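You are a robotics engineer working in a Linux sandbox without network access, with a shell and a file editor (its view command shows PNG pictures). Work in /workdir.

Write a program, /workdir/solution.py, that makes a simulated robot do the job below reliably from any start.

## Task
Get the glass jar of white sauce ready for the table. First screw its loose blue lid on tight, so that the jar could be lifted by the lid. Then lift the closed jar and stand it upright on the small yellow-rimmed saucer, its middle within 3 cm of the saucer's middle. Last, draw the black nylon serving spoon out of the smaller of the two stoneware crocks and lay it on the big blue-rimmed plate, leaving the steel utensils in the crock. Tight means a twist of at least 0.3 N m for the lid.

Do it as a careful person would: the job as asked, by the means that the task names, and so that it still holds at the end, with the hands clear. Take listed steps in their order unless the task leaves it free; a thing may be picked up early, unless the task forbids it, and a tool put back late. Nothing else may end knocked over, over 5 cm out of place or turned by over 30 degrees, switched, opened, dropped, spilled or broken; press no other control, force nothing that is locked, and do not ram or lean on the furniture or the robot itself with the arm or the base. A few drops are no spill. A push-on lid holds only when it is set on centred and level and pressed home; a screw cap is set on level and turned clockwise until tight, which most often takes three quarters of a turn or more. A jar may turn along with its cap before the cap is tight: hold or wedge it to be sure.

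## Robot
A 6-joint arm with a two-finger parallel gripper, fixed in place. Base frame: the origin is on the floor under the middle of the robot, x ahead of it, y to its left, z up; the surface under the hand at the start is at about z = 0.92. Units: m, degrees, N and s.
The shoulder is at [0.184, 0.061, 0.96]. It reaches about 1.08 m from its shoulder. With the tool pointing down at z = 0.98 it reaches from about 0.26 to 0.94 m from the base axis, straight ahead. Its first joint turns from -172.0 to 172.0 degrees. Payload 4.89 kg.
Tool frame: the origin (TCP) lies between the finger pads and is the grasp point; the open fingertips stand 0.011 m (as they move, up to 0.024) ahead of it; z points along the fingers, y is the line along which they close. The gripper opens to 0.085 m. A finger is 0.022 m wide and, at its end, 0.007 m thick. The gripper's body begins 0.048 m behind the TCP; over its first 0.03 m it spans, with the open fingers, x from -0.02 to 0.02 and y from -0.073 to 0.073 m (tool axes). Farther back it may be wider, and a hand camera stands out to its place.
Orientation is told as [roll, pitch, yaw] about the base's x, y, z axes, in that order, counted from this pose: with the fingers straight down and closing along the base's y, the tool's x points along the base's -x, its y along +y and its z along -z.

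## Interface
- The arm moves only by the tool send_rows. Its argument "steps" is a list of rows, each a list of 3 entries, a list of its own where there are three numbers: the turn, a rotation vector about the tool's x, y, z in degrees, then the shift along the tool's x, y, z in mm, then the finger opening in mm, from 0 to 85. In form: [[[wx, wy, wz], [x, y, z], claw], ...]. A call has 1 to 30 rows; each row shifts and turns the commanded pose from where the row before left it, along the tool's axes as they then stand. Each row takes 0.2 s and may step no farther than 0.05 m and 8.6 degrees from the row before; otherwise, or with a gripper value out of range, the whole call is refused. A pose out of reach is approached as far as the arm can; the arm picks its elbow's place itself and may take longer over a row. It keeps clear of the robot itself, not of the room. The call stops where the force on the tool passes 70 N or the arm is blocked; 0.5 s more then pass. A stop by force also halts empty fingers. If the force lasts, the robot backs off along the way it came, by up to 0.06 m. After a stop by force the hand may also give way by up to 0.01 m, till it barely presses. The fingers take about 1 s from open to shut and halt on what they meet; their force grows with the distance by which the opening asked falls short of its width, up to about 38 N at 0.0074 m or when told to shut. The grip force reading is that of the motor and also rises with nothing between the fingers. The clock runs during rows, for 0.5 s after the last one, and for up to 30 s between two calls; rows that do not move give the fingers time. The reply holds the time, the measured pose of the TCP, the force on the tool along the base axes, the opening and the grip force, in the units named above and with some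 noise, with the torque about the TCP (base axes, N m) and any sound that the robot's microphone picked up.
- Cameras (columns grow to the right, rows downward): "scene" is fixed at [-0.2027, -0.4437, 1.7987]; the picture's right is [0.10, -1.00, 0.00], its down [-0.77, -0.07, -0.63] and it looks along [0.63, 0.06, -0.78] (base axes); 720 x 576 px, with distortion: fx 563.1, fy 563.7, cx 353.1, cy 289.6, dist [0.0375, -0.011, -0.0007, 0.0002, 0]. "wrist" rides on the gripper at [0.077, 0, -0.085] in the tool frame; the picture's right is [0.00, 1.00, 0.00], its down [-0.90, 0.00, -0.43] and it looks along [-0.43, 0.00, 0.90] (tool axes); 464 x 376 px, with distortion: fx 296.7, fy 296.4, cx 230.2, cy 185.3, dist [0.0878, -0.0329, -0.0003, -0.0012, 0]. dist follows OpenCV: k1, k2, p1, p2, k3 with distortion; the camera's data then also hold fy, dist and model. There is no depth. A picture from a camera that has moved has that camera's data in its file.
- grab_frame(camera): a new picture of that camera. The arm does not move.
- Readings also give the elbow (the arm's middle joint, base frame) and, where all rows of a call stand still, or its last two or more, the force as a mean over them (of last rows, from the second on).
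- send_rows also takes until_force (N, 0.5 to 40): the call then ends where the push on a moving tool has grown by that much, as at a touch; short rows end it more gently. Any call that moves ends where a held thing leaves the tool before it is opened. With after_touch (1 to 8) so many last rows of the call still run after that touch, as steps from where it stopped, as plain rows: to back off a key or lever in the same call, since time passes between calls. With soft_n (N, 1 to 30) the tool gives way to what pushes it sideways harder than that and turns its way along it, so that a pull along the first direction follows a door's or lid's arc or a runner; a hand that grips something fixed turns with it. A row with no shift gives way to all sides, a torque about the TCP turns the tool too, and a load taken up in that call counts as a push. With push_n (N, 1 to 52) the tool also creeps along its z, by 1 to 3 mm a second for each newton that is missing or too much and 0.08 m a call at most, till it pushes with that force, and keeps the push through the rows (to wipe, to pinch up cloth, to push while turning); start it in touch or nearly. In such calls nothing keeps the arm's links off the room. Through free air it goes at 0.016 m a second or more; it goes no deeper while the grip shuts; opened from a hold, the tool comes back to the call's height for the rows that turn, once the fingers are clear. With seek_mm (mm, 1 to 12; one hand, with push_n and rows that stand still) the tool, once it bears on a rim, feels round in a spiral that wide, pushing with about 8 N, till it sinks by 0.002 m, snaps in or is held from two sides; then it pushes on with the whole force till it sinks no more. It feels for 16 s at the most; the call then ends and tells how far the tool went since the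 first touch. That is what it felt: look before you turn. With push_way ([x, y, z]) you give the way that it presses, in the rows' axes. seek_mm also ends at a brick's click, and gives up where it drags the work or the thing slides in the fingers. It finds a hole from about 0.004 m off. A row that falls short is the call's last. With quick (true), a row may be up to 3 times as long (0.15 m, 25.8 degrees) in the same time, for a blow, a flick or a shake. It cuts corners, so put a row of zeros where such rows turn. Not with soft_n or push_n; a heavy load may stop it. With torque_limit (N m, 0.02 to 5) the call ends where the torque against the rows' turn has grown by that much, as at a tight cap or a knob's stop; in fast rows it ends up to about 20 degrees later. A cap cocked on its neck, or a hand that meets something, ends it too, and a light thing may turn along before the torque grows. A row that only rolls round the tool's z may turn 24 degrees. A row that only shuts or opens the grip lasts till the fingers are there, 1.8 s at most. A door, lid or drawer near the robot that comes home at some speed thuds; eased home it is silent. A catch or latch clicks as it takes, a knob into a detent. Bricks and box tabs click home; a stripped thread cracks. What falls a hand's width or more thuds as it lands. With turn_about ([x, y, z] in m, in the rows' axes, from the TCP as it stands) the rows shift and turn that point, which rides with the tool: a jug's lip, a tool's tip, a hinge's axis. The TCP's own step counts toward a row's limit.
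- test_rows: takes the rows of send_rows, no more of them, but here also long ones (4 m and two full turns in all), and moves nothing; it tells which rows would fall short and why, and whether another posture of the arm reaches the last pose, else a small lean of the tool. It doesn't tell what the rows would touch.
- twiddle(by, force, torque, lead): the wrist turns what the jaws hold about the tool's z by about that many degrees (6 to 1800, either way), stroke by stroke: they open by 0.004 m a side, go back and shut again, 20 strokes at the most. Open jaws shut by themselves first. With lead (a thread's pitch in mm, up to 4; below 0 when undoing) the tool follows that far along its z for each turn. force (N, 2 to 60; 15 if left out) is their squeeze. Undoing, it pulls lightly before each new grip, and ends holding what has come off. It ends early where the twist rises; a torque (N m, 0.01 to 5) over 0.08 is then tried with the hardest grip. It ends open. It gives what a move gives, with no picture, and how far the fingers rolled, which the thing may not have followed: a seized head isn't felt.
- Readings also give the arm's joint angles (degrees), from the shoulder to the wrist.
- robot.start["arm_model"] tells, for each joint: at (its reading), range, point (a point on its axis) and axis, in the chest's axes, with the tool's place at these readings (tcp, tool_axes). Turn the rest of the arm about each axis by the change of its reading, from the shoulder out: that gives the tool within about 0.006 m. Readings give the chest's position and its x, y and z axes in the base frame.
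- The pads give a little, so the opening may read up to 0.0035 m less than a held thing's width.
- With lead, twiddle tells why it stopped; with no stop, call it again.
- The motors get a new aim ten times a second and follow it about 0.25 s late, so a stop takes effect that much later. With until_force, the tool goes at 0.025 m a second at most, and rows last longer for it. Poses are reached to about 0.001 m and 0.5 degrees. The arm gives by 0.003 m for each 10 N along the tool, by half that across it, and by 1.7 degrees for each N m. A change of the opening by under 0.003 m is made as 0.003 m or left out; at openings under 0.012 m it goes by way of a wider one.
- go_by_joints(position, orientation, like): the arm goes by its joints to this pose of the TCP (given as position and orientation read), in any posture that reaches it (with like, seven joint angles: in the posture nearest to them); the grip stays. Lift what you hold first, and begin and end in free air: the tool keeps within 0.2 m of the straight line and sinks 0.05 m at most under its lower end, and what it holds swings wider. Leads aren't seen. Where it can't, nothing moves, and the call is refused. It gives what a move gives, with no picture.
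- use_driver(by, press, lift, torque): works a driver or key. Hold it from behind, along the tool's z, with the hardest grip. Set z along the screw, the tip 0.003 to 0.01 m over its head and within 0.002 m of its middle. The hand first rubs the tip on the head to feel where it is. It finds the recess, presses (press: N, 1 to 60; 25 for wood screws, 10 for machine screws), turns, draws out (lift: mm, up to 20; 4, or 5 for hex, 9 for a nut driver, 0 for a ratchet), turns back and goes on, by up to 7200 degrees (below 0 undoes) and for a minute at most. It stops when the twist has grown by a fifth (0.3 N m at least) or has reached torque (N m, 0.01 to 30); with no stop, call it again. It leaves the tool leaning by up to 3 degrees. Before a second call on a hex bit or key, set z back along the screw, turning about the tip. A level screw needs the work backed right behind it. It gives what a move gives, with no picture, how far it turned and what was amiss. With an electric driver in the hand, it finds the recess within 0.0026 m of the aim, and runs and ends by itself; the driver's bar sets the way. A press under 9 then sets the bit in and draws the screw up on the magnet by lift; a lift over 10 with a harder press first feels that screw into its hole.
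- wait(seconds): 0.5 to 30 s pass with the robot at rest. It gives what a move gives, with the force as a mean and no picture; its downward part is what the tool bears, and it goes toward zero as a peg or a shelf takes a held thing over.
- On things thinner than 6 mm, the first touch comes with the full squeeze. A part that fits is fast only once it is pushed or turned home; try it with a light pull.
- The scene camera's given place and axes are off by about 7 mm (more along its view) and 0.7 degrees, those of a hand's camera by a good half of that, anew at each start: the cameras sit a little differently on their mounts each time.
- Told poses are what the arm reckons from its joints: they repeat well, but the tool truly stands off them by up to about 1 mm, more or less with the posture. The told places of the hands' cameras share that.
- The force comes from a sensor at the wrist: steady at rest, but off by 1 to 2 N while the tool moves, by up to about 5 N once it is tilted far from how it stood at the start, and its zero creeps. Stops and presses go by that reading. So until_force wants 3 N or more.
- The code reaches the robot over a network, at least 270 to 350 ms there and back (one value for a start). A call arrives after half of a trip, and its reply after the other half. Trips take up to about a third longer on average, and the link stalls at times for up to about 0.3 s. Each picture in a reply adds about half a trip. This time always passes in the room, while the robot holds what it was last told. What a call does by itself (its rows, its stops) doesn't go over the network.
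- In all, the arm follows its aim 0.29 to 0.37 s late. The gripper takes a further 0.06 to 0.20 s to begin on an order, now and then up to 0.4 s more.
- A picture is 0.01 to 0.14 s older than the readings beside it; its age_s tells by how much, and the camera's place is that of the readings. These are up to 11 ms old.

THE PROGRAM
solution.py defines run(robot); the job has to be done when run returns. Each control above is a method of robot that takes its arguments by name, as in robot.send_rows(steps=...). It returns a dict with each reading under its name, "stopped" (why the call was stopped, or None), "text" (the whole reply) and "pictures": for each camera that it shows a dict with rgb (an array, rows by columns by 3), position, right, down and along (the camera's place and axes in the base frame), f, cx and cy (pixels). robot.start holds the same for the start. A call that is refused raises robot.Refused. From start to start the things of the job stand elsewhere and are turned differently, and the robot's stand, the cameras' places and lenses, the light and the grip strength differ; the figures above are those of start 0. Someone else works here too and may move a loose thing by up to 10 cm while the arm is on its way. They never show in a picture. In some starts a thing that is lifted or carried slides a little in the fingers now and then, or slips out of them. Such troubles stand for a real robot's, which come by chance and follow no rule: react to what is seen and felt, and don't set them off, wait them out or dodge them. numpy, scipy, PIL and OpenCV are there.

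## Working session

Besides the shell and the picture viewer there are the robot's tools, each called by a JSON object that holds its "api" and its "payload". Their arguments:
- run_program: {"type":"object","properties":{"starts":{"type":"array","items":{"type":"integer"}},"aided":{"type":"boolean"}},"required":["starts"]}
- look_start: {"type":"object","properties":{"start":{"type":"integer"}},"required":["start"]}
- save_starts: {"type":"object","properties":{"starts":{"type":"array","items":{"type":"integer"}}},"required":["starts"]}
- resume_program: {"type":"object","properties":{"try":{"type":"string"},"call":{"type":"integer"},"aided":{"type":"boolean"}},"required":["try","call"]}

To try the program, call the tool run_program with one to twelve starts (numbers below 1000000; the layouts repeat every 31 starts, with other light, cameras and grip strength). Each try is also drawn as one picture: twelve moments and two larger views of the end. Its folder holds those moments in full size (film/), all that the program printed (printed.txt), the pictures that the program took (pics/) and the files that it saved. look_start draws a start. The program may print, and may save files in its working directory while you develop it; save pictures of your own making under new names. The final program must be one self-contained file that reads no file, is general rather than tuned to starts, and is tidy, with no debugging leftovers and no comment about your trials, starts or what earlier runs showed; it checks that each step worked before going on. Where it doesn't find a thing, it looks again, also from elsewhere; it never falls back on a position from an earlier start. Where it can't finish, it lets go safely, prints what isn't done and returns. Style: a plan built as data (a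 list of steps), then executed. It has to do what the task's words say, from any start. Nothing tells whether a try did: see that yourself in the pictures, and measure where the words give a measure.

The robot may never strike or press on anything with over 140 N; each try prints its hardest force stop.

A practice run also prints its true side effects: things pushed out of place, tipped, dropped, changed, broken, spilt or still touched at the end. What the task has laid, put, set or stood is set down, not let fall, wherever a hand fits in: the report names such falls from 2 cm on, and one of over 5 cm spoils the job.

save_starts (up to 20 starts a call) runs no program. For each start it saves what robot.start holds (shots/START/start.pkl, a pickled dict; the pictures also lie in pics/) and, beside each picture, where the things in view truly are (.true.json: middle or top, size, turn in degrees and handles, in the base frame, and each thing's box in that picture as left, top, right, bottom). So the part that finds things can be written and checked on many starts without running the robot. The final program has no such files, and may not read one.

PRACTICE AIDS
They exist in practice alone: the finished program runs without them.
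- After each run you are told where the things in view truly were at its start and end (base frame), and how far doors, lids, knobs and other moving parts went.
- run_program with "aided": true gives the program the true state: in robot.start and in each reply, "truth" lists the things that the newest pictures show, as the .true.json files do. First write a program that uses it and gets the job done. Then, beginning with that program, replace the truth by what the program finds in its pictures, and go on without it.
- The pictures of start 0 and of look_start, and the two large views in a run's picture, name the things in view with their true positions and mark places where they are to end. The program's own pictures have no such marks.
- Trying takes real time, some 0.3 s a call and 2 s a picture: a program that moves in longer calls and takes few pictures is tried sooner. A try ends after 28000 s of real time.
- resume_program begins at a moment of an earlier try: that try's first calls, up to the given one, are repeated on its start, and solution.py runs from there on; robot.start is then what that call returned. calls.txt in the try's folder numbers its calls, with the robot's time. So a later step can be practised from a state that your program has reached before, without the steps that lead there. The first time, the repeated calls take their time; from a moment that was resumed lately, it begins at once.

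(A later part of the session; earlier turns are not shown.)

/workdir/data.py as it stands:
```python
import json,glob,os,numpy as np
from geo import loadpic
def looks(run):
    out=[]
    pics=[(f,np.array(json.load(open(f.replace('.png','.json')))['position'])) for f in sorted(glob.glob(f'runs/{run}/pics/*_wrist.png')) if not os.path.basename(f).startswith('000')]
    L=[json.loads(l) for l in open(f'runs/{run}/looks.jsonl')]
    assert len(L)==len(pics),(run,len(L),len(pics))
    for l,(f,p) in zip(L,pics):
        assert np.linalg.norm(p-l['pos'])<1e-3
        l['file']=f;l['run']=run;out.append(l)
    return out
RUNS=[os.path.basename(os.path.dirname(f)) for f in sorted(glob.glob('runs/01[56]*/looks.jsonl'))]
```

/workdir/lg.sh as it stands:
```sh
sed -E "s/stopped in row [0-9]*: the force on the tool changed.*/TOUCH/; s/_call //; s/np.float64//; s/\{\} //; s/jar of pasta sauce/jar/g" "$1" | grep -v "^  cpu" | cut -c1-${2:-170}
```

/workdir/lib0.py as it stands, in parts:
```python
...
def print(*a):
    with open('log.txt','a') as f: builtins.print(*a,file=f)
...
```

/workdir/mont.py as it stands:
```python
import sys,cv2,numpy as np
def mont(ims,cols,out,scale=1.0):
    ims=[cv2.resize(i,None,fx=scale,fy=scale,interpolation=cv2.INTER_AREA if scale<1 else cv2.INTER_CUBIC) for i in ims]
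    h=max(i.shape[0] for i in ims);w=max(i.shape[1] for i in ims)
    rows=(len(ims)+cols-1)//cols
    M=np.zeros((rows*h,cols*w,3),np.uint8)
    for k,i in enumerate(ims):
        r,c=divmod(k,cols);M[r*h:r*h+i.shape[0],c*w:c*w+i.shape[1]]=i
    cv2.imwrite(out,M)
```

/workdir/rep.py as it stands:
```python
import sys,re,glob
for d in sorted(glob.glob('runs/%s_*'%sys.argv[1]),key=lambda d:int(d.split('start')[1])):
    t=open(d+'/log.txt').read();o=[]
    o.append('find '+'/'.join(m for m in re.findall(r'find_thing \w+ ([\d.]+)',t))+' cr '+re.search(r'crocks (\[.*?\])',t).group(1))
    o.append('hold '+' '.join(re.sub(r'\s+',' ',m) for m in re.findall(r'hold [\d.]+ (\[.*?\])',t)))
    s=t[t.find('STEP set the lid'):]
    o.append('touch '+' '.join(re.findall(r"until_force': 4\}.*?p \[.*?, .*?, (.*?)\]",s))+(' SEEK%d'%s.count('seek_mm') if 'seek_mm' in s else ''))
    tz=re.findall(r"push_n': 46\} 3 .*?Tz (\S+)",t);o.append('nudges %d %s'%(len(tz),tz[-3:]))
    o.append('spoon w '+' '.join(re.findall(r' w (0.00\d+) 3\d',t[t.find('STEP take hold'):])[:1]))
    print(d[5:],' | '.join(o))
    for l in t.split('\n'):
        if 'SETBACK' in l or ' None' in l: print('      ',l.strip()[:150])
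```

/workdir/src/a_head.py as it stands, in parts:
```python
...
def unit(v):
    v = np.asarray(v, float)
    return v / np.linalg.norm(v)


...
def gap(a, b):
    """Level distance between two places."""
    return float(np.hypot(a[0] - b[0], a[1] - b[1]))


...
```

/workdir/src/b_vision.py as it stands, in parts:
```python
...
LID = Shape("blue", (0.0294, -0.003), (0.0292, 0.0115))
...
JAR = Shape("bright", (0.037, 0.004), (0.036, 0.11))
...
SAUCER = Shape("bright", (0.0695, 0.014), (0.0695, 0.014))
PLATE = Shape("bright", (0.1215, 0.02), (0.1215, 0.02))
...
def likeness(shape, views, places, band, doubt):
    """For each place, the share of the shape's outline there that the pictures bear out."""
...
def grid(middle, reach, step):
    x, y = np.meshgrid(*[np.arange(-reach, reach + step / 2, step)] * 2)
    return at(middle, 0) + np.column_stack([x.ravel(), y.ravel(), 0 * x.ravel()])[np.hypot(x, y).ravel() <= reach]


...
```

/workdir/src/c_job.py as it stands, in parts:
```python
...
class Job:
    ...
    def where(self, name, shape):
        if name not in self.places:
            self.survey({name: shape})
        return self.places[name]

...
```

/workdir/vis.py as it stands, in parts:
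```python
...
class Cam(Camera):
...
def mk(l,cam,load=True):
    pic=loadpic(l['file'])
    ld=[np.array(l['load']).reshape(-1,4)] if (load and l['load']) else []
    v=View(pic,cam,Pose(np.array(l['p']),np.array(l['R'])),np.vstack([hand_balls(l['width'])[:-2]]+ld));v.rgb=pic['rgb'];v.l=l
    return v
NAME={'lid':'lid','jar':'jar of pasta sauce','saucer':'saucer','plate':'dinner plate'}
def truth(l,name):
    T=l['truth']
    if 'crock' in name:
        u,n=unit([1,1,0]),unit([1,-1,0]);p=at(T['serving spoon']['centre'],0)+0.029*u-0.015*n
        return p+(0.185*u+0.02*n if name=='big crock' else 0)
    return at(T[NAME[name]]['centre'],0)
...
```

{"api": "run_program", "payload": {"starts": [80,68,31,93,94,95,96,97,98,99], "aided": true}}

```text
start 80: the program ran to its end; ended at 353 s after 258 calls; force stops 0; side effects: none; picture: runs/032_start80/film.png
truly, at the start (base frame, m): jar of pasta sauce middle [0.364, -0.544, 0.999], turned -75.0 degrees; saucer middle [0.244, -0.672, 0.929], turned -57.0 degrees; serving spoon middle [0.685, -0.626, 1.077], turned -130.0 degrees; dinner plate middle [0.467, -0.218, 0.932], turned 146.0 degrees
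truly, at the end (base frame, m): jar of pasta sauce middle [0.245, -0.673, 1.006], turned -106.0 degrees; saucer middle [0.244, -0.672, 0.929], turned -57.0 degrees; serving spoon middle [0.433, -0.202, 0.947], turned -27.0 degrees; dinner plate middle [0.467, -0.218, 0.932], turned 146.0 degrees; slotted turner middle [0.671, -0.575, 1.073], turned 116.0 degrees; slotted turner middle [0.813, -0.51, 1.092], turned -150.0 degrees; spatula middle [0.855, -0.449, 1.069], turned 29.0 degrees; serving spoon middle [0.717, -0.584, 1.064], turned 0.0 degrees; big stoneware crock middle [0.84, -0.479, 1.023], turned 135.0 degrees; small stoneware crock middle [0.694, -0.595, 1.016], turned 135.0 degrees
Done: the closed jar stands on the saucer and the black spoon lies on the plate.

start 68: the program ran to its end; ended at 299 s after 187 calls; force stops 0; side effects: none; picture: runs/032_start68/film.png
truly, at the start (base frame, m): jar of pasta sauce middle [0.453, -0.373, 0.999], turned -92.0 degrees; saucer middle [0.185, -0.516, 0.929], turned -62.0 degrees; serving spoon middle [0.685, -0.626, 1.077], turned -130.0 degrees; dinner plate middle [0.544, -0.137, 0.932], turned 133.0 degrees; lid middle [0.277, -0.359, 0.927], turned 135.0 degrees
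truly, at the end (base frame, m): jar of pasta sauce middle [0.186, -0.516, 1.006], turned -141.0 degrees; saucer middle [0.185, -0.516, 0.929], turned -61.0 degrees; serving spoon middle [0.509, -0.133, 0.948], turned -10.0 degrees; dinner plate middle [0.545, -0.137, 0.932], turned 133.0 degrees; spatula middle [0.855, -0.449, 1.069], turned 29.0 degrees; slotted turner middle [0.813, -0.51, 1.092], turned -150.0 degrees; big stoneware crock middle [0.84, -0.479, 1.023], turned 135.0 degrees; slotted turner middle [0.67, -0.575, 1.074], turned 115.0 degrees
truly, parts that move: sink-side top drawer slides from 0 (shut) to 420 (open) mm: 0 at the start, 0 to 0 on the way, 0 at the end
set the lid on the jar: the jar has been moved
Done: the closed jar stands on the saucer and the black spoon lies on the plate.

start 31: the program ran to its end; ended at 415 s after 265 calls; force stops 0; side effects: none; picture: runs/032_start31/film.png
truly, at the start (base frame, m): jar of pasta sauce middle [0.452, -0.564, 0.999], turned 55.0 degrees; saucer middle [0.288, -0.747, 0.929], turned -70.0 degrees; serving spoon middle [0.614, -0.696, 1.077], turned -130.0 degrees; dinner plate middle [0.471, -0.221, 0.932], turned -176.0 degrees; lid middle [0.185, -0.452, 0.927], turned 135.0 degrees
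truly, at the end (base frame, m): jar of pasta sauce middle [0.287, -0.747, 1.006], turned 24.0 degrees; saucer middle [0.288, -0.747, 0.929], turned -70.0 degrees; serving spoon middle [0.439, -0.214, 0.948], turned -23.0 degrees; dinner plate middle [0.471, -0.221, 0.932], turned -176.0 degrees; spatula middle [0.785, -0.52, 1.069], turned 29.0 degrees; slotted turner middle [0.742, -0.58, 1.092], turned -151.0 degrees; slotted turner middle [0.599, -0.646, 1.074], turned 114.0 degrees; big stoneware crock middle [0.769, -0.55, 1.023], turned 135.0 degrees; serving spoon middle [0.646, -0.653, 1.064], turned 1.0 degrees
truly, parts that move: hot tap turns from 0 (shut) to 80 (open) degrees: 0 at the start, 0 to 0 on the way, 0 at the end
Done: the closed jar stands on the saucer and the black spoon lies on the plate.

start 93: the program ran to its end; ended at 437 s after 267 calls; force stops 0; side effects: none; picture: runs/032_start93/film.png
truly, at the start (base frame, m): jar of pasta sauce middle [0.452, -0.564, 0.999], turned 55.0 degrees; saucer middle [0.288, -0.747, 0.929], turned -70.0 degrees; serving spoon middle [0.614, -0.696, 1.077], turned -130.0 degrees; dinner plate middle [0.471, -0.221, 0.932], turned -176.0 degrees
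truly, at the end (base frame, m): jar of pasta sauce middle [0.284, -0.747, 1.006], turned 23.0 degrees; saucer middle [0.288, -0.747, 0.929], turned -70.0 degrees; serving spoon middle [0.441, -0.204, 0.948], turned -26.0 degrees; dinner plate middle [0.471, -0.221, 0.932], turned -176.0 degrees; spatula middle [0.785, -0.519, 1.069], turned 29.0 degrees; slotted turner middle [0.743, -0.582, 1.092], turned -150.0 degrees; slotted turner middle [0.6, -0.646, 1.073], turned 116.0 degrees; big stoneware crock middle [0.769, -0.55, 1.023], turned 135.0 degrees; serving spoon middle [0.647, -0.654, 1.064], turned 0.0 degrees
truly, parts that move: blind cord pull turns from -1 (shut) to 40 (open) degrees: 0 at the start, 0 to 0 on the way, 0 at the end; hot tap turns from 0 (shut) to 80 (open) degrees: 0 at the start, 0 to 0 on the way, 0 at the end
Done: the closed jar stands on the saucer and the black spoon lies on the plate.

start 94: the program ran to its end; ended at 333 s after 206 calls; force stops 0; side effects: none; picture: runs/032_start94/film.png
truly, at the start (base frame, m): jar of pasta sauce middle [0.487, -0.445, 0.999], turned 16.0 degrees; saucer middle [0.231, -0.539, 0.929], turned -92.0 degrees; serving spoon middle [0.685, -0.696, 1.077], turned -130.0 degrees; dinner plate middle [0.669, -0.208, 0.932], turned 135.0 degrees
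truly, at the end (base frame, m): jar of pasta sauce middle [0.226, -0.538, 1.006], turned -27.0 degrees; saucer middle [0.231, -0.539, 0.929], turned -92.0 degrees; serving spoon middle [0.633, -0.196, 0.948], turned -2.0 degrees; dinner plate middle [0.669, -0.208, 0.932], turned 135.0 degrees; spatula middle [0.855, -0.519, 1.07], turned 29.0 degrees; slotted turner middle [0.813, -0.58, 1.092], turned -151.0 degrees; big stoneware crock middle [0.84, -0.55, 1.023], turned 135.0 degrees; slotted turner middle [0.671, -0.646, 1.073], turned 116.0 degrees; serving spoon middle [0.717, -0.653, 1.064], turned 1.0 degrees
truly, parts that move: sink-side top drawer slides from 0 (shut) to 420 (open) mm: 0 at the start, 0 to 0 on the way, 0 at the end
stand the jar on the saucer: the held thing slipped out of the fingers
Done: the closed jar stands on the saucer and the black spoon lies on the plate.

start 95: the program ran to its end; ended at 308 s after 203 calls; force stops 0; side effects: none; picture: runs/032_start95/film.png
truly, at the start (base frame, m): jar of pasta sauce middle [0.401, -0.542, 0.999], turned -15.0 degrees; saucer middle [0.162, -0.757, 0.93], turned 136.0 degrees; serving spoon middle [0.649, -0.661, 1.077], turned -130.0 degrees; dinner plate middle [0.508, -0.233, 0.932], turned -21.0 degrees; lid middle [0.156, -0.48, 0.927], turned 135.0 degrees
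truly, at the end (base frame, m): jar of pasta sauce middle [0.163, -0.756, 1.007], turned -52.0 degrees; saucer middle [0.162, -0.757, 0.93], turned 136.0 degrees; serving spoon middle [0.485, -0.217, 0.948], turned -24.0 degrees; dinner plate middle [0.508, -0.233, 0.932], turned -21.0 degrees; spatula middle [0.82, -0.484, 1.07], turned 29.0 degrees; slotted turner middle [0.778, -0.546, 1.092], turned -150.0 degrees; slotted turner middle [0.636, -0.611, 1.073], turned 116.0 degrees; big stoneware crock middle [0.805, -0.515, 1.023], turned 135.0 degrees; serving spoon middle [0.682, -0.619, 1.064], turned -1.0 degrees; small stoneware crock middle [0.659, -0.631, 1.016], turned 135.0 degrees
truly, parts that move: blind cord pull turns from -1 (shut) to 40 (open) degrees: 0 at the start, 0 to 0 on the way, 0 at the end
Done: the closed jar stands on the saucer and the black spoon lies on the plate.

start 96: the program ran to its end; ended at 296 s after 183 calls; force stops 0; side effects: none; picture: runs/032_start96/film.png
truly, at the start (base frame, m): jar of pasta sauce middle [0.333, -0.466, 0.999], turned -122.0 degrees; saucer middle [0.132, -0.674, 0.929], turned 73.0 degrees; serving spoon middle [0.614, -0.626, 1.077], turned -130.0 degrees; dinner plate middle [0.518, -0.199, 0.932], turned 51.0 degrees; lid middle [0.225, -0.341, 0.927], turned 135.0 degrees
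truly, at the end (base frame, m): jar of pasta sauce middle [0.131, -0.674, 1.006], turned -175.0 degrees; saucer middle [0.132, -0.674, 0.929], turned 73.0 degrees; serving spoon middle [0.489, -0.183, 0.948], turned -28.0 degrees; dinner plate middle [0.518, -0.199, 0.932], turned 51.0 degrees; spatula middle [0.785, -0.449, 1.069], turned 29.0 degrees; slotted turner middle [0.743, -0.511, 1.092], turned -150.0 degrees; slotted turner middle [0.6, -0.575, 1.073], turned 116.0 degrees; big stoneware crock middle [0.769, -0.479, 1.023], turned 135.0 degrees; serving spoon middle [0.647, -0.584, 1.064], turned -1.0 degrees; small stoneware crock middle [0.624, -0.595, 1.016], turned 135.0 degrees
truly, parts that move: sink-side top drawer slides from 0 (shut) to 420 (open) mm: 0 at the start, 0 to 0 on the way, 0 at the end
Done: the closed jar stands on the saucer and the black spoon lies on the plate.

start 97: the program ran to its end; ended at 316 s after 213 calls; force stops 0; side effects: none; picture: runs/032_start97/film.png
truly, at the start (base frame, m): jar of pasta sauce middle [0.371, -0.627, 0.999], turned -21.0 degrees; saucer middle [0.258, -0.781, 0.929], turned -124.0 degrees; serving spoon middle [0.685, -0.696, 1.077], turned -130.0 degrees; dinner plate middle [0.506, -0.397, 0.932], turned 62.0 degrees; lid middle [0.155, -0.552, 0.927], turned 135.0 degrees
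truly, at the end (base frame, m): jar of pasta sauce middle [0.258, -0.781, 1.006], turned -48.0 degrees; saucer middle [0.258, -0.781, 0.929], turned -124.0 degrees; serving spoon middle [0.493, -0.374, 0.948], turned -58.0 degrees; dinner plate middle [0.506, -0.397, 0.932], turned 62.0 degrees; slotted turner middle [0.671, -0.646, 1.073], turned 116.0 degrees; serving spoon middle [0.718, -0.655, 1.064], turned -1.0 degrees; slotted turner middle [0.814, -0.582, 1.092], turned -150.0 degrees; small stoneware crock middle [0.694, -0.666, 1.016], turned 135.0 degrees; spatula middle [0.855, -0.519, 1.069], turned 29.0 degrees; big stoneware crock middle [0.84, -0.55, 1.023], turned 135.0 degrees; poppy mug middle [0.719, -0.697, 1.473], turned -135.0 degrees; poppy mug middle [0.824, -0.591, 1.473], turned -133.0 degrees
truly, parts that move: blind cord pull turns from -1 (shut) to 40 (open) degrees: 0 at the start, 0 to 0 on the way, 0 at the end; hot tap turns from 0 (shut) to 80 (open) degrees: 0 at the start, 0 to 0 on the way, 0 at the end; tap spout turns from -45 (shut) to 45 (open) degrees: 0 at the start, 0 to 0 on the way, 0 at the end
Done: the closed jar stands on the saucer and the black spoon lies on the plate.

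start 98: the program ran to its end; ended at 295 s after 180 calls; force stops 0; side effects: none; picture: runs/032_start98/film.png
truly, at the start (base frame, m): jar of pasta sauce middle [0.485, -0.597, 0.999], turned 127.0 degrees; saucer middle [0.236, -0.683, 0.929], turned 176.0 degrees; serving spoon middle [0.685, -0.696, 1.077], turned -130.0 degrees; dinner plate middle [0.591, -0.27, 0.932], turned -164.0 degrees
truly, at the end (base frame, m): jar of pasta sauce middle [0.236, -0.682, 1.006], turned 92.0 degrees; saucer middle [0.236, -0.683, 0.929], turned 176.0 degrees; serving spoon middle [0.566, -0.249, 0.948], turned -31.0 degrees; dinner plate middle [0.591, -0.27, 0.932], turned -164.0 degrees; spatula middle [0.855, -0.519, 1.069], turned 29.0 degrees; slotted turner middle [0.813, -0.58, 1.092], turned -151.0 degrees; slotted turner middle [0.671, -0.646, 1.073], turned 116.0 degrees; big stoneware crock middle [0.84, -0.55, 1.023], turned 135.0 degrees; serving spoon middle [0.717, -0.654, 1.064], turned 0.0 degrees; small stoneware crock middle [0.694, -0.666, 1.016], turned 135.0 degrees
truly, parts that move: sink-side top drawer slides from 0 (shut) to 420 (open) mm: 0 at the start, 0 to 0 on the way, 0 at the end
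Done: the closed jar stands on the saucer and the black spoon lies on the plate.

start 99: the program ran to its end; ended at 293 s after 161 calls; force stops 0; side effects: none; picture: runs/032_start99/film.png
truly, at the start (base frame, m): jar of pasta sauce middle [0.453, -0.373, 0.999], turned -92.0 degrees; saucer middle [0.185, -0.516, 0.929], turned -61.0 degrees; serving spoon middle [0.685, -0.626, 1.077], turned -130.0 degrees; dinner plate middle [0.544, -0.137, 0.932], turned 133.0 degrees; lid middle [0.277, -0.359, 0.927], turned 135.0 degrees; slotted turner middle [0.671, -0.576, 1.073], turned 117.0 degrees
truly, at the end (base frame, m): jar of pasta sauce middle [0.184, -0.518, 1.006], turned -137.0 degrees; saucer middle [0.185, -0.516, 0.929], turned -62.0 degrees; serving spoon middle [0.511, -0.128, 0.948], turned -11.0 degrees; dinner plate middle [0.545, -0.137, 0.932], turned 133.0 degrees; spatula middle [0.855, -0.449, 1.069], turned 29.0 degrees; slotted turner middle [0.811, -0.507, 1.091], turned -152.0 degrees; big stoneware crock middle [0.84, -0.479, 1.023], turned 135.0 degrees; slotted turner middle [0.671, -0.576, 1.073], turned 115.0 degrees
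truly, parts that move: blind cord pull turns from -1 (shut) to 40 (open) degrees: 0 at the start, 0 to 0 on the way, 0 at the end
Done: the closed jar stands on the saucer and the black spoon lies on the plate.
```

```bash
cd /workdir && python3 rep.py 032 | cut -c1-260; ./lg.sh runs/032_start68/log.txt 170 | sed -n '/STEP set the lid/,/STEP screw/p' | head -60
```

```text
032_start31 find 0.77/0.60/0.80/0.79 cr [0.65 0.67] | hold [0.1 0.8 7.1] [0.3 0.9 7.3] [0.5 0.7 7.3] | touch 1.0993 1.0993 1.0917 | nudges 19 ['0.33', '0.43', '0.57'] | spoon w 
032_start68 find 0.85/0.86/0.92/0.80 cr [0.69 0.6 ] | hold [-0.2 -0.5 6.4] [-0.4 -0.4 6.5] [-0.1 -0.2 6.6] [ 0.4 -0.5 6.6] | touch 1.0986 1.0913 | nudges 19 ['0.3', '0.58', '0.47'] | spoon w 0.004
       SETBACK Setback('the jar has been moved')
032_start80 find 0.85/0.68/0.44/0.86/0.47/0.48 cr [0.58 0.53] | hold [ 2. -0.3 3. ] [ 1.4 -0.7 0.7] [ 1.8 -0.8 0.7] | touch 1.0969 1.0865 | nudges 19 ['0.29', '0.51', '0.44'] | spoon w 
       find_thing JAR 0.44 None
       find_thing JAR 0.47 None
032_start93 find 0.78/0.85/0.93/0.89 cr [0.6  0.66] | hold [-1.4 -1.5 8. ] [-0.2 -1.4 7.2] [-0.3 -1.1 7.2] | touch 1.0992 1.0919 | nudges 19 ['0.31', '0.59', '0.65'] | spoon w 
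032_start94 find 0.88/0.86/0.94/0.86 cr [0.71 0.64] | hold [0.2 0.3 3.5] [ 0.7 -0.1 3.4] [1.2 0.2 3.4] | touch 1.0966 1.0959 1.0959 1.0959 1.0958 1.096 1.0884 | nudges 19 ['0.3', '0.46', '0.43'] | spoon w 
       SETBACK Setback('the held thing slipped out of the fingers')
032_start95 find 0.84/0.79/0.91/0.86 cr [0.65 0.65] | hold [-0.2 0.6 6.8] [-0.2 0.5 7.2] [-0. 0.9 7.2] | touch 1.0992 1.0918 | nudges 19 ['0.32', '0.55', '0.66'] | spoon w 0.0046
032_start96 find 0.87/0.80/0.86/0.83 cr [0.68 0.58] | hold [-0.2 -1. 6.8] [-0.3 -1. 7.2] [-0.8 -1.1 7.2] | touch 1.0992 1.0992 1.099 1.0991 1.0992 1.0915 | nudges 20 ['0.28', '0.51', '0.58'] | spoon w 
032_start97 find 0.86/0.85/0.77/0.85 cr [0.73 0.63] | hold [0.9 1.9 7. ] [1.2 1.6 7.3] [0.6 0.5 7.3] | touch 1.0993 1.0927 | nudges 20 ['0.37', '0.45', '0.56'] | spoon w 
032_start98 find 0.89/0.84/0.85/0.88 cr [0.75 0.64] | hold [-1. -0.8 7. ] [-0.8 -0.9 6.8] [-0.7 -0.7 6.8] | touch 1.0988 1.0914 | nudges 19 ['0.34', '0.54', '0.61'] | spoon w 0.0043
032_start99 find 0.88/0.70/0.90/0.83 cr [0.66 0.63] | hold [ 0.1 -1.4 7. ] [-0. -0.9 7.2] [ 0.3 -0.6 7.2] | touch 1.0992 1.0919 | nudges 19 ['0.32', '0.43', '0.51'] | spoon w 
STEP set the lid on the jar
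    14 t 85.5 p [0.478, -0.4214, 1.1531] F [-0.5, -0.2, 0.8] Tz -0.03 w 0.0607 35.4 j7 0.7
    approach option 0 of 18 cpu 0.0
     moved lid [0.277, -0.359, 0.927] [0.476, -0.419, 1.14] 135.0 10
  look ['sight', 'set_lid_on_jar', 'g']
      locate JAR 0.79 [ 0.4555 -0.3715] err [2.5 1.5]
    3 t 87.9 p [0.487, -0.4243, 1.1531] F [-0.8, 0.1, 0.8] Tz -0.02 w 0.0607 35.4 j7 1.2
    approach option 0 of 18 cpu 0.0
     moved lid [0.476, -0.419, 1.14] [0.485, -0.421, 1.14] 135.0 10
  look ['sight', 'set_lid_on_jar', 'g']
      locate JAR_MOUTH 0.79 [ 0.4533 -0.3737] err [ 0.3 -0.7]
      hold 0.85 [-0.2 -0.5  6.4] err [-1.7 -0.4 -0.2]
    4 t 90.4 p [0.4534, -0.3735, 1.1263] F [0.0, -0.2, 0.6] Tz -0.01 w 0.0607 35.3 j7 1.3
     moved lid [0.485, -0.421, 1.14] [0.453, -0.373, 1.113] 135.0 0
  look ['confirm', 'set_lid_on_jar', 'g']
      locate JAR 0.83 [ 0.439  -0.3527] err [-14.   20.3]
SETBACK Setback('the jar has been moved')
    1 t 92.0 p [0.4538, -0.3734, 1.1261] F [0.0, -0.1, 0.4] Tz -0.01 w 0.0607 35.8 j7 1.3
    1 t 93.1 p [0.4538, -0.3733, 1.1304] F [0.0, -0.1, 0.1] Tz -0.02 w 0.0607 35.5 j7 1.3
STEP set the lid on the jar
    6 t 95.6 p [0.4847, -0.4261, 1.1532] F [-0.3, 0.3, 0.7] Tz -0.01 w 0.0607 35.7 j7 1.0
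    approach option 0 of 18 cpu 0.0
     moved lid [0.453, -0.373, 1.113] [0.483, -0.424, 1.14] 135.0 10
  look ['sight', 'set_lid_on_jar', 'g']
      locate JAR 0.80 [ 0.4569 -0.3727] err [3.9 0.3]
    3 t 98.1 p [0.489, -0.4247, 1.1532] F [-1.0, -0.2, 0.8] Tz -0.02 w 0.0607 35.2 j7 1.4
    approach option 0 of 18 cpu 0.0
     moved lid [0.483, -0.424, 1.14] [0.487, -0.422, 1.14] 135.0 10
  look ['sight', 'set_lid_on_jar', 'g']
      locate JAR_MOUTH 0.78 [ 0.4527 -0.3735] err [-0.3 -0.5]
    3 t 100.6 p [0.4838, -0.4265, 1.1532] F [0.1, 0.0, 0.8] Tz 0.0 w 0.0607 35.5 j7 1.0
    approach option 0 of 18 cpu 0.0
     moved lid [0.487, -0.422, 1.14] [0.482, -0.424, 1.14] 135.0 10
  look ['sight', 'set_lid_on_jar', 'g']
      locate JAR_MOUTH 0.76 [ 0.4533 -0.3737] err [ 0.3 -0.7]
      hold 0.85 [-0.4 -0.4  6.5] err [-1.1 -0.1  0. ]
    4 t 103.0 p [0.453, -0.3734, 1.1255] F [0.2, 0.1, 0.6] Tz 0.0 w 0.0607 35.3 j7 1.2
     moved lid [0.482, -0.424, 1.14] [0.452, -0.373, 1.112] 135.0 0
  look ['confirm', 'set_lid_on_jar', 'g']
      locate JAR 0.82 [ 0.4531 -0.3733] err [ 0.1 -0.3]
    3 t 105.2 p [0.4584, -0.3709, 1.1138] F [-0.1, 0.0, 0.9] Tz 0.0 w 0.0607 36.0 j7 1.8
    {'until_force': 4} 16 t 108.2 p [0.4582, -0.3713, 1.0986] F [-0.2, 0.1, 1.6] Tz 0.0 w 0.0607 36.4 j7 1.8 TOUCH
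     moved lid [0.452, -0.373, 1.112] [0.458, -0.37, 1.085] 135.0 0
  look ['set_lid_on_jar', 'g', 'run']
      hold 0.85 [-0.1 -0.2  6.6] err [-1.3 -0.7 -0. ]
    2 t 110.0 p [0.4531, -0.3735, 1.1022] F [0.2, 0.3, 0.4] Tz 0.0 w 0.0607 35.0 j7 1.2
    {'until_force': 4} 10 t 112.5 p [0.4533, -0.3734, 1.0913] F [-0.3, 0.8, 1.1] Tz 0.03 w 0.0607 35.5 j7 1.2 TOUCH
     moved lid [0.458, -0.37, 1.085] [0.453, -0.373, 1.077] 135.0 0
  look ['set_lid_on_jar', 'g', 'run']
      hold 0.85 [ 0.4 -0.5  6.6] err [-0.1 -0.4 -0.7]
    1 t 114.8 p [0.4533, -0.3734, 1.0913] F [-0.2, 0.1, 1.0] Tz 0.03 w 0.0851 0.1 j7 1.2
    3 t 116.4 p [0.4533, -0.3732, 1.1302] F [-0.5, 0.5, -0.2] Tz -0.02 w 0.0851 0.0 j7 1.2
STEP screw the lid tight
```

```bash
cd /workdir && for s in 94 96; do ./lg.sh runs/032_start$s/log.txt 150 | sed -n '/STEP set the lid/,/STEP screw/p' | grep -E "locate|hold|TOUCH|moved" | sed -E 's/Tz.*TOUCH/T/'; done; ./lg.sh runs/032_start80/log.txt 150 | sed -n '1,/STEP calib/p' | grep -E "find_thing|crocks|look"; cat mlook.py
```

```text
     moved lid [0.351, -0.357, 0.927] [0.52, -0.486, 1.143] 133.0 10
      locate JAR 0.80 [ 0.4853 -0.4444] err [-1.7  0.6]
     moved lid [0.52, -0.486, 1.143] [0.522, -0.489, 1.143] 133.0 10
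      locate JAR_MOUTH 0.78 [ 0.4883 -0.4456] err [ 1.3 -0.6]
      hold 0.86 [0.2 0.3 3.5] err [-1.5  0.4 -0.9]
     moved lid [0.522, -0.489, 1.143] [0.488, -0.445, 1.116] 133.0 0
      locate JAR 0.84 [ 0.4862 -0.443 ] err [-0.8  2. ]
    {'until_force': 4} 17 t 95.3 p [0.4923, -0.4434, 1.0966] F [-0.1, 0.4, 0.6] T
     moved lid [0.488, -0.445, 1.116] [0.492, -0.442, 1.086] 133.0 0
      hold 0.86 [ 0.7 -0.1  3.4] err [-0.6 -0.8 -0.2]
    {'until_force': 4} 11 t 99.2 p [0.4888, -0.4465, 1.0959] F [0.2, 0.5, -0.2] T
    {'until_force': 4} 11 t 102.5 p [0.4905, -0.4459, 1.0959] F [-0.5, 0.4, 0.2] T
    {'until_force': 4} 11 t 105.9 p [0.4879, -0.4446, 1.0959] F [-0.1, 0.4, 0.2] T
    {'until_force': 4} 11 t 109.2 p [0.488, -0.4473, 1.0958] F [0.0, 0.2, 0.4] T
    {'until_force': 4} 11 t 112.6 p [0.4895, -0.4451, 1.096] F [0.3, 0.1, 0.6] T
    {'until_force': 4} 11 t 116.5 p [0.4877, -0.4452, 1.0884] F [-0.1, 1.6, 0.3] T
     moved lid [0.492, -0.442, 1.086] [0.487, -0.444, 1.078] 132.0 0
      hold 0.86 [1.2 0.2 3.4] err [-0.1 -0.   0. ]
     moved lid [0.225, -0.341, 0.927] [0.36, -0.512, 1.14] 135.0 10
      locate JAR 0.80 [ 0.3348 -0.4651] err [1.8 0.9]
     moved lid [0.36, -0.512, 1.14] [0.361, -0.518, 1.14] 135.0 10
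      locate JAR_MOUTH 0.76 [ 0.332  -0.4659] err [-1.   0.1]
      hold 0.85 [-0.2 -1.   6.8] err [ 0.3 -0.8 -0.2]
     moved lid [0.361, -0.518, 1.14] [0.334, -0.465, 1.113] 135.0 0
      locate JAR 0.83 [ 0.3306 -0.4631] err [-2.4  2.9]
    {'until_force': 4} 16 t 96.2 p [0.3369, -0.4634, 1.0992] F [0.6, -0.6, 0.5] T
     moved lid [0.334, -0.465, 1.113] [0.337, -0.464, 1.085] 135.0 0
      hold 0.85 [-0.3 -1.   7.2] err [ 0.3 -0.8 -0. ]
    {'until_force': 4} 10 t 99.8 p [0.3334, -0.4653, 1.0992] F [0.3, -0.6, 0.2] T
    {'until_force': 4} 10 t 103.0 p [0.3345, -0.4651, 1.099] F [0.9, -0.3, 0.3] T
    {'until_force': 4} 10 t 106.1 p [0.3312, -0.4636, 1.0991] F [1.1, -0.6, 0.3] T
    {'until_force': 4} 10 t 109.1 p [0.3327, -0.4667, 1.0992] F [0.2, -0.4, 0.2] T
    {'until_force': 4} 10 t 112.9 p [0.3335, -0.4636, 1.0915] F [1.4, -0.1, 0.6] T
     moved lid [0.337, -0.464, 1.085] [0.334, -0.464, 1.078] 135.0 0
      hold 0.85 [-0.8 -1.1  7.2] err [-0.2 -1.4  0.7]
  look ['survey', 'look_around', 'g']
  look ['survey', 'look_around', 'g']
  look ['survey', 'look_around', 'g']
  look ['survey', 'look_around', 'g']
  look ['survey', 'look_around', 'g']
      crocks [0.58 0.53] {'crock': [0.687, -0.595], 'big crock': [0.834, -0.48]}
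      find_thing PLATE 0.85 [ 0.4598 -0.2165] err [-7.2  1.5]
      find_thing SAUCER 0.68 [ 0.2401 -0.6684] err [-3.9  3.6]
      find_thing JAR 0.44 None 
      find_thing LID 0.86 [ 0.2687 -0.4503] err [-2.3  4.7]
  look ['survey', 'look_around', 'g']
  look ['survey', 'look_around', 'g']
  look ['survey', 'look_around', 'g']
  look ['survey', 'look_around', 'g']
      find_thing JAR 0.47 None 
  look ['survey', 'look_around', 'g']
  look ['survey', 'look_around', 'g']
  look ['survey', 'look_around', 'g']
  look ['survey', 'look_around', 'g']
  look ['survey', 'look_around', 'g']
  look ['survey', 'look_around', 'g']
      find_thing JAR 0.48 [ 0.3588 -0.5405] err [-5.2  3.5]
import sys,cv2
from data import looks
from mont import mont
run,key=sys.argv[1],sys.argv[2];a=int(sys.argv[3]) if len(sys.argv)>3 else 0;n=int(sys.argv[4]) if len(sys.argv)>4 else 6
L=[l for l in looks(run) if any(k in l['stack'] for k in key.split(','))][a:a+n];ims=[]
for l in L:
    im=cv2.imread(l['file']);cv2.putText(im,l['file'].split('/')[-1][:3]+' '+l['stack'][1],(5,20),0,0.6,(0,0,255),2);ims.append(im)
mont(ims,3,'/tmp/m.png')
```

```bash
cd /workdir && python3 mlook.py runs/032_start80 survey 0 12 2>&1 | tail -3 || true; ls -la /tmp/m.png
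```

```text
    L=[json.loads(l) for l in open(f'runs/{run}/looks.jsonl')]
                              ~~~~^^^^^^^^^^^^^^^^^^^^^^^^^^^
FileNotFoundError: [Errno 2] No such file or directory: 'runs/runs/032_start80/looks.jsonl'
-rw-r--r-- 1 agent agent 1707116 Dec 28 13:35 /tmp/m.png
```

```bash
cd /workdir && python3 mlook.py 032_start80 survey 0 6; cat data.py off.py | head -80
```

```text
import json,glob,os,numpy as np
from geo import loadpic
def looks(run):
    out=[]
    pics=[(f,np.array(json.load(open(f.replace('.png','.json')))['position'])) for f in sorted(glob.glob(f'runs/{run}/pics/*_wrist.png')) if not os.path.basename(f).startswith('000')]
    L=[json.loads(l) for l in open(f'runs/{run}/looks.jsonl')]
    assert len(L)==len(pics),(run,len(L),len(pics))
    for l,(f,p) in zip(L,pics):
        assert np.linalg.norm(p-l['pos'])<1e-3
        l['file']=f;l['run']=run;out.append(l)
    return out
RUNS=[os.path.basename(os.path.dirname(f)) for f in sorted(glob.glob('runs/01[56]*/looks.jsonl'))]
import pickle,numpy as np,json,glob,cv2
exec(''.join(open(f'/workdir/src/{n}.py').read() for n in ('a_head','b_vision','c_job')))
class Fake:
    class Refused(Exception): pass
    def __init__(s,n): s.start=pickle.load(open(f'shots/{n}/start.pkl','rb'));s.start['truth']=[]
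    def test_rows(s,steps): return {}
def setup(n):
    job=Job(Fake(n));T={}
    for f in glob.glob(f'shots/{n}/pics/*.true.json'):
        for t in json.load(open(f))['things']: T.setdefault(t['name'],t)
    u,nn=unit([1,1,0]),unit([1,-1,0]);c=at(T['serving spoon']['centre'],0)+0.029*u-0.015*nn
    job.places={'crock':c,'big crock':c+0.185*u+0.02*nn}
    for k,v in dict(plate='dinner plate',saucer='saucer',jar='jar of pasta sauce',lid='lid').items():
        if v in T: job.places[k]=at(T[v]['centre'],0)
    return job
def put(job,pose,q=None):
    q=job.arm.linkage.inverse(pose,np.array([-55,-5,0,80,75,90,0.]) if q is None else q)
    job.arm.aim=pose;job.arm.reading=dict(job.arm.reading);job.arm.reading['joint angles']=list(q)
```

View /tmp/m.png

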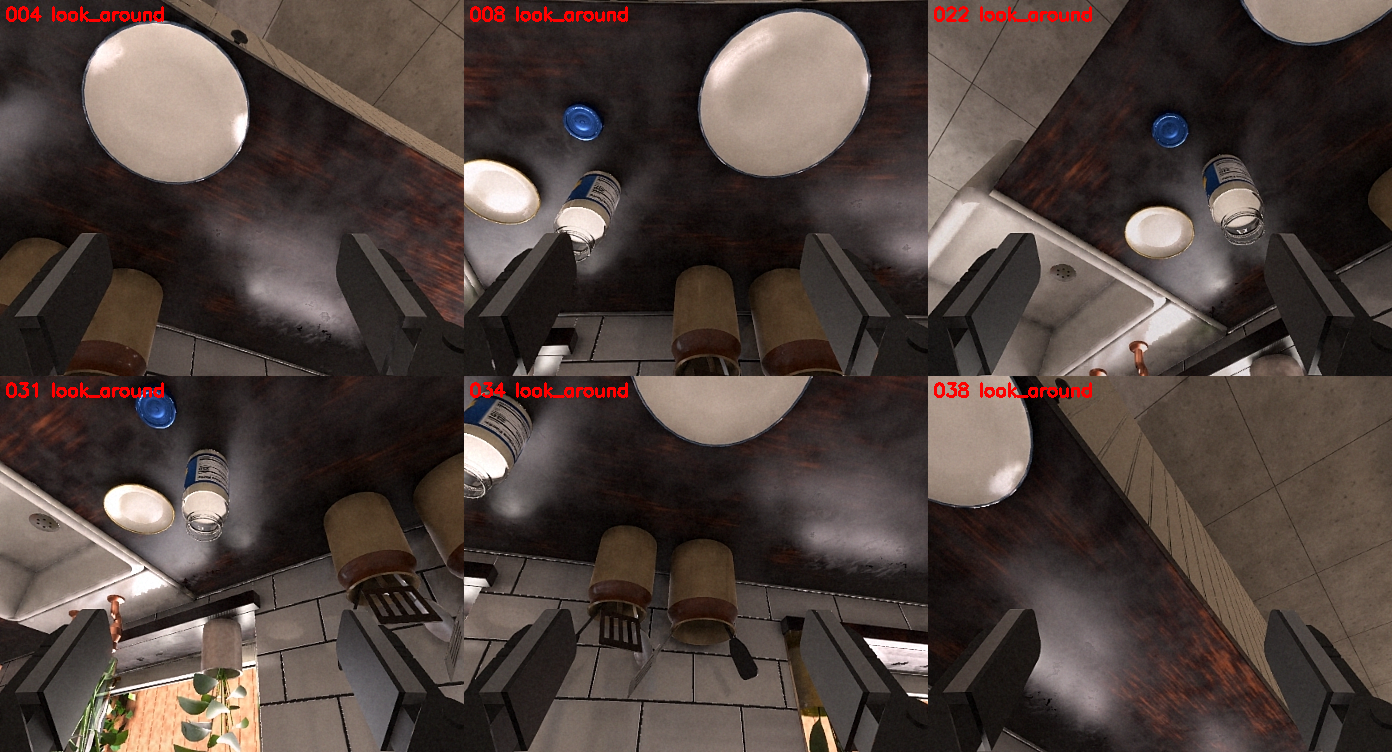

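```bash
cd /workdir && cat vis.py; ls -d runs/*/looks.jsonl | wc -l; grep -h "find_thing JAR" runs/0[12][0-9]_*/log.txt runs/03*/log.txt | awk '{print $3}' | sort | uniq -c | head -20 | tr '\n' ' '; echo; grep -h "crocks \[" runs/0[123][0-9]_*/log.txt | sed -E 's/.*crocks \[([0-9.]+) +([0-9.]+) *\].*/\1 \2/' | awk '{print ($1<$2)?$1:$2}' | sort | uniq -c | head -12 | tr '\n' ' '
```

```text
import numpy as np,cv2,json
exec(open('/workdir/src/a_head.py').read()+open('/workdir/src/b_vision.py').read())
from data import looks,RUNS
from geo import loadpic
from mont import mont
class Cam(Camera):
    def __init__(s): s.mount=np.zeros(6)
def mk(l,cam,load=True):
    pic=loadpic(l['file'])
    ld=[np.array(l['load']).reshape(-1,4)] if (load and l['load']) else []
    v=View(pic,cam,Pose(np.array(l['p']),np.array(l['R'])),np.vstack([hand_balls(l['width'])[:-2]]+ld));v.rgb=pic['rgb'];v.l=l
    return v
NAME={'lid':'lid','jar':'jar of pasta sauce','saucer':'saucer','plate':'dinner plate'}
def truth(l,name):
    T=l['truth']
    if 'crock' in name:
        u,n=unit([1,1,0]),unit([1,-1,0]);p=at(T['serving spoon']['centre'],0)+0.029*u-0.015*n
        return p+(0.185*u+0.02*n if name=='big crock' else 0)
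    return at(T[NAME[name]]['centre'],0)
def draw(v,items=(),mask=True):
    im=v.rgb[:,:,::-1].copy()
    if mask:
        m=cv2.resize((~v.clear).astype(np.uint8),None,fx=4,fy=4,interpolation=cv2.INTER_NEAREST)[:im.shape[0],:im.shape[1]]>0
        im[m,1]=np.clip(im[m,1].astype(int)+50,0,255)
    for shape,p in items:
        a,o,r,c=(x[0] for x in outline(shape,p[None],v.pose().p,48))
        for q in v.project(a+r[:,None]*o)[c]:
            if abs(q).max()<2000: cv2.circle(im,(int(round(q[0])),int(round(q[1]))),1,(0,0,255),-1)
    return im
log=lambda *a: print(*a,end=' ')
94
      1 0.44       1 0.45       1 0.46       2 0.47       1 0.48       1 0.54       1 0.55       1 0.56       2 0.59       1 0.60       1 0.61       1 0.62       1 0.64       1 0.66       3 0.67       2 0.68       1 0.69       4 0.70       3 0.71       1 0.72 
      3 0.53       3 0.55       4 0.56       8 0.57       4 0.58       5 0.59       9 0.6      11 0.61      13 0.62      19 0.63      24 0.64      13 0.65 
```

```bash
cd /workdir && cat > t30.py <<'EOF'
# margins of the survey's jar finder for several tone maps
from vis import *
import glob,os,sys,pickle
from multiprocessing import Pool
runs={}
for f in sorted(glob.glob('runs/*/looks.jsonl')):
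    r=f.split('/')[1];runs[r.split('start')[1]]=r
def tones(v):
    b,bl=v.maps['bright'],v.maps['blue']
    rgb=cv2.GaussianBlur(v.rgb.astype(np.float32),(0,0),0.8)
    cl=cv2.morphologyEx(b,cv2.MORPH_CLOSE,np.ones((5,5),np.uint8))
    return {'bright':b,'+2blue':b+2*bl,'close':cl,'close+2blue':cl+2*bl}
def one(r):
    try: L=[l for l in looks(r) if l['stack'][0]=='survey'][:5]
    except Exception as e: return None
    if len(L)<5 or 'jar of pasta sauce' not in L[-1]['truth']: return None
    cam=Cam();V=[mk(l,cam) for l in L];t=truth(L[-1],'jar');cr=[truth(L[-1],'crock'),truth(L[-1],'big crock')]
    P=grid((0.06,0),1.0,0.008);P=P[cdist(P,cr).min(1)>0.097];near=np.linalg.norm(P-t,axis=1)<0.02;far=np.linalg.norm(P-t,axis=1)>0.05
    T=[tones(v) for v in V];out={}
    for k in T[0]:
        for v,x in zip(V,T): v.maps['x']=x[k]
        s=likeness(JAR._replace(tone='x'),V,P,0.007,doubt=14);out[k]=(s[near].max(),s[far].max())
    return r,out
if __name__=='__main__':
    with Pool(2) as p: R=[x for x in p.map(one,list(runs.values())) if x]
    print(len(R))
    for k in R[0][1]:
        a=np.array([o[k] for _,o in R]);print(k,'true',np.sort(a[:,0])[:6].round(2),'false',np.sort(a[:,1])[-6:].round(2),'margin',np.sort(a[:,0]-a[:,1])[:6].round(2))
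EOF
time OMP_NUM_THREADS=1 python3 t30.py
```

```text
51
bright true [0.44 0.54 0.57 0.61 0.66 0.67] false [0.53 0.55 0.56 0.56 0.56 0.58] margin [0.02 0.03 0.14 0.15 0.15 0.16]
+2blue true [0.57 0.59 0.59 0.62 0.65 0.66] false [0.53 0.55 0.55 0.56 0.58 0.59] margin [0.07 0.09 0.15 0.17 0.18 0.19]
close true [0.5  0.56 0.61 0.67 0.69 0.7 ] false [0.54 0.55 0.56 0.57 0.58 0.58] margin [0.03 0.1  0.18 0.19 0.19 0.19]
close+2blue true [0.61 0.62 0.62 0.67 0.67 0.68] false [0.56 0.56 0.57 0.57 0.58 0.6 ] margin [0.11 0.12 0.19 0.19 0.21 0.22]
real	1m16.165s
user	2m22.243s
sys	0m5.052s
```

```bash
cd /workdir && cat > t31.py <<'EOF'
# where the false finds of the survey lie, for all four things
from vis import *
import glob,os,sys,pickle
from multiprocessing import Pool
runs={}
for f in sorted(glob.glob('runs/*/looks.jsonl')):
    r=f.split('/')[1];runs[r.split('start')[1]]=r
def one(r):
    try: L=[l for l in looks(r) if l['stack'][0]=='survey'][:5]
    except Exception as e: return None
    if len(L)<5 or any(n not in L[-1]['truth'] for n in NAME.values()): return None
    cam=Cam();V=[mk(l,cam) for l in L];T={k:truth(L[-1],k) for k in list(NAME)+['crock','big crock']}
    P=grid((0.06,0),1.0,0.008);out={}
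    for v in V: v.maps['x']=cv2.morphologyEx(v.maps['bright'],cv2.MORPH_CLOSE,np.ones((5,5),np.uint8))+2*v.maps['blue']
    for k,sh in (('jar',JAR),('jar2',JAR._replace(tone='x')),('lid',LID),('saucer',SAUCER),('plate',PLATE)):
        out[k]=likeness(sh,V,P,0.007,doubt=14).astype(np.float16)
    return r,T,out
if __name__=='__main__':
    with Pool(2) as p: R=[x for x in p.map(one,list(runs.values())) if x]
    pickle.dump(R,open('/tmp/sv.pkl','wb'))
EOF
OMP_NUM_THREADS=1 python3 t31.py; cat > t32.py <<'EOF'
from vis import *
import pickle
R=pickle.load(open('/tmp/sv.pkl','rb'));P=grid((0.06,0),1.0,0.008);u,n=unit([1,1,0]),unit([1,-1,0])
RAD=dict(jar=.037,lid=.03,saucer=.07,plate=.122)
for k in ('jar','jar2','lid','saucer','plate'):
    rows=[]
    for r,T,o in R:
        nm=k.rstrip('2');s=o[k].astype(float);ok=cdist(P,[T['crock'],T['big crock']]).min(1)>0.06+RAD[nm]
        d=np.linalg.norm(P-T[nm],axis=1);f=np.where(ok&(d>0.05),s,-1);p=P[f.argmax()]
        dep=(T['crock']-p)@n+0.085
        rows.append((f.max(),s[d<0.02].max(),r,'depth %.2f'%dep,'along %.2f'%((p-T['crock'])@u),min((round(gap(p,v),2),kk) for kk,v in T.items())))
    print(k,'true',np.sort([x[1] for x in rows])[:5].round(2))
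    for x in sorted(rows,reverse=True)[:7]: print('   false %.2f true %.2f'%x[:2],*x[2:])
EOF
python3 t32.py
```

```text
jar true [0.44 0.54 0.57 0.61 0.67]
   false 0.58 true 0.80 032_start31 depth 0.68 along 0.00 (0.21, 'lid')
   false 0.56 true 0.86 032_start98 depth 0.23 along -0.13 (0.06, 'jar')
   false 0.56 true 0.92 032_start68 depth 0.69 along 0.14 (0.19, 'plate')
   false 0.56 true 0.70 020_start13 depth 0.68 along -0.06 (0.29, 'lid')
   false 0.55 true 0.92 028_start73 depth 0.68 along -0.19 (0.14, 'lid')
   false 0.53 true 0.84 027_start70 depth 0.67 along 0.32 (0.25, 'plate')
   false 0.53 true 0.72 031_start72 depth 0.25 along -0.20 (0.09, 'jar')
jar2 true [0.61 0.62 0.62 0.67 0.67]
   false 0.60 true 0.82 031_start72 depth 0.26 along -0.18 (0.07, 'jar')
   false 0.58 true 0.86 032_start31 depth 0.68 along 0.00 (0.21, 'lid')
   false 0.57 true 0.92 028_start73 depth 0.68 along -0.18 (0.14, 'lid')
   false 0.57 true 0.88 032_start98 depth 0.23 along -0.13 (0.05, 'jar')
   false 0.56 true 0.87 026_start62 depth 0.22 along -0.07 (0.06, 'jar')
   false 0.56 true 0.75 020_start13 depth 0.68 along -0.06 (0.29, 'lid')
   false 0.54 true 0.93 032_start68 depth 0.69 along 0.14 (0.19, 'plate')
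lid true [0.67 0.69 0.7  0.71 0.71]
   false 0.47 true 0.87 031_start72 depth 0.31 along -0.16 (0.02, 'jar')
   false 0.44 true 0.84 025_start47 depth 0.28 along -0.05 (0.0, 'jar')
   false 0.40 true 0.69 030_start78 depth 0.29 along -0.06 (0.0, 'jar')
   false 0.39 true 0.86 022_start41 depth 0.31 along -0.16 (0.01, 'jar')
   false 0.38 true 0.86 032_start80 depth 0.14 along -0.56 (0.28, 'saucer')
   false 0.35 true 0.90 022_start36 depth 0.27 along -0.08 (0.02, 'jar')
   false 0.34 true 0.82 020_start13 depth 0.29 along -0.13 (0.01, 'jar')
saucer true [0.46 0.51 0.6  0.6  0.61]
   false 0.50 true 0.72 020_start13 depth 0.71 along 0.07 (0.36, 'plate')
   false 0.44 true 0.86 032_start68 depth 0.71 along 0.08 (0.24, 'plate')
   false 0.42 true 0.60 027_start69 depth 0.33 along -0.11 (0.03, 'jar')
   false 0.42 true 0.80 032_start96 depth 0.36 along -0.15 (0.04, 'jar')
   false 0.41 true 0.83 031_start77 depth 0.32 along 0.08 (0.04, 'jar')
   false 0.41 true 0.63 025_start44 depth 0.19 along -0.42 (0.2, 'saucer')
   false 0.41 true 0.90 031_start81 depth 0.16 along -0.56 (0.31, 'saucer')
plate true [0.71 0.74 0.77 0.77 0.78]
   false 0.43 true 0.83 031_start79 depth 0.34 along -0.16 (0.09, 'jar')
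   false 0.42 true 0.89 020_start13 depth 0.50 along -0.60 (0.3, 'lid')
   false 0.41 true 0.89 027_start69 depth 0.32 along -0.18 (0.09, 'jar')
   false 0.39 true 0.87 021_start0 depth 0.26 along -0.34 (0.05, 'saucer')
   false 0.38 true 0.77 032_start31 depth 0.25 along -0.35 (0.06, 'saucer')
   false 0.37 true 0.78 032_start93 depth 0.24 along -0.34 (0.05, 'saucer')
   false 0.37 true 0.87 025_start48 depth 0.54 along -0.58 (0.35, 'saucer')
```

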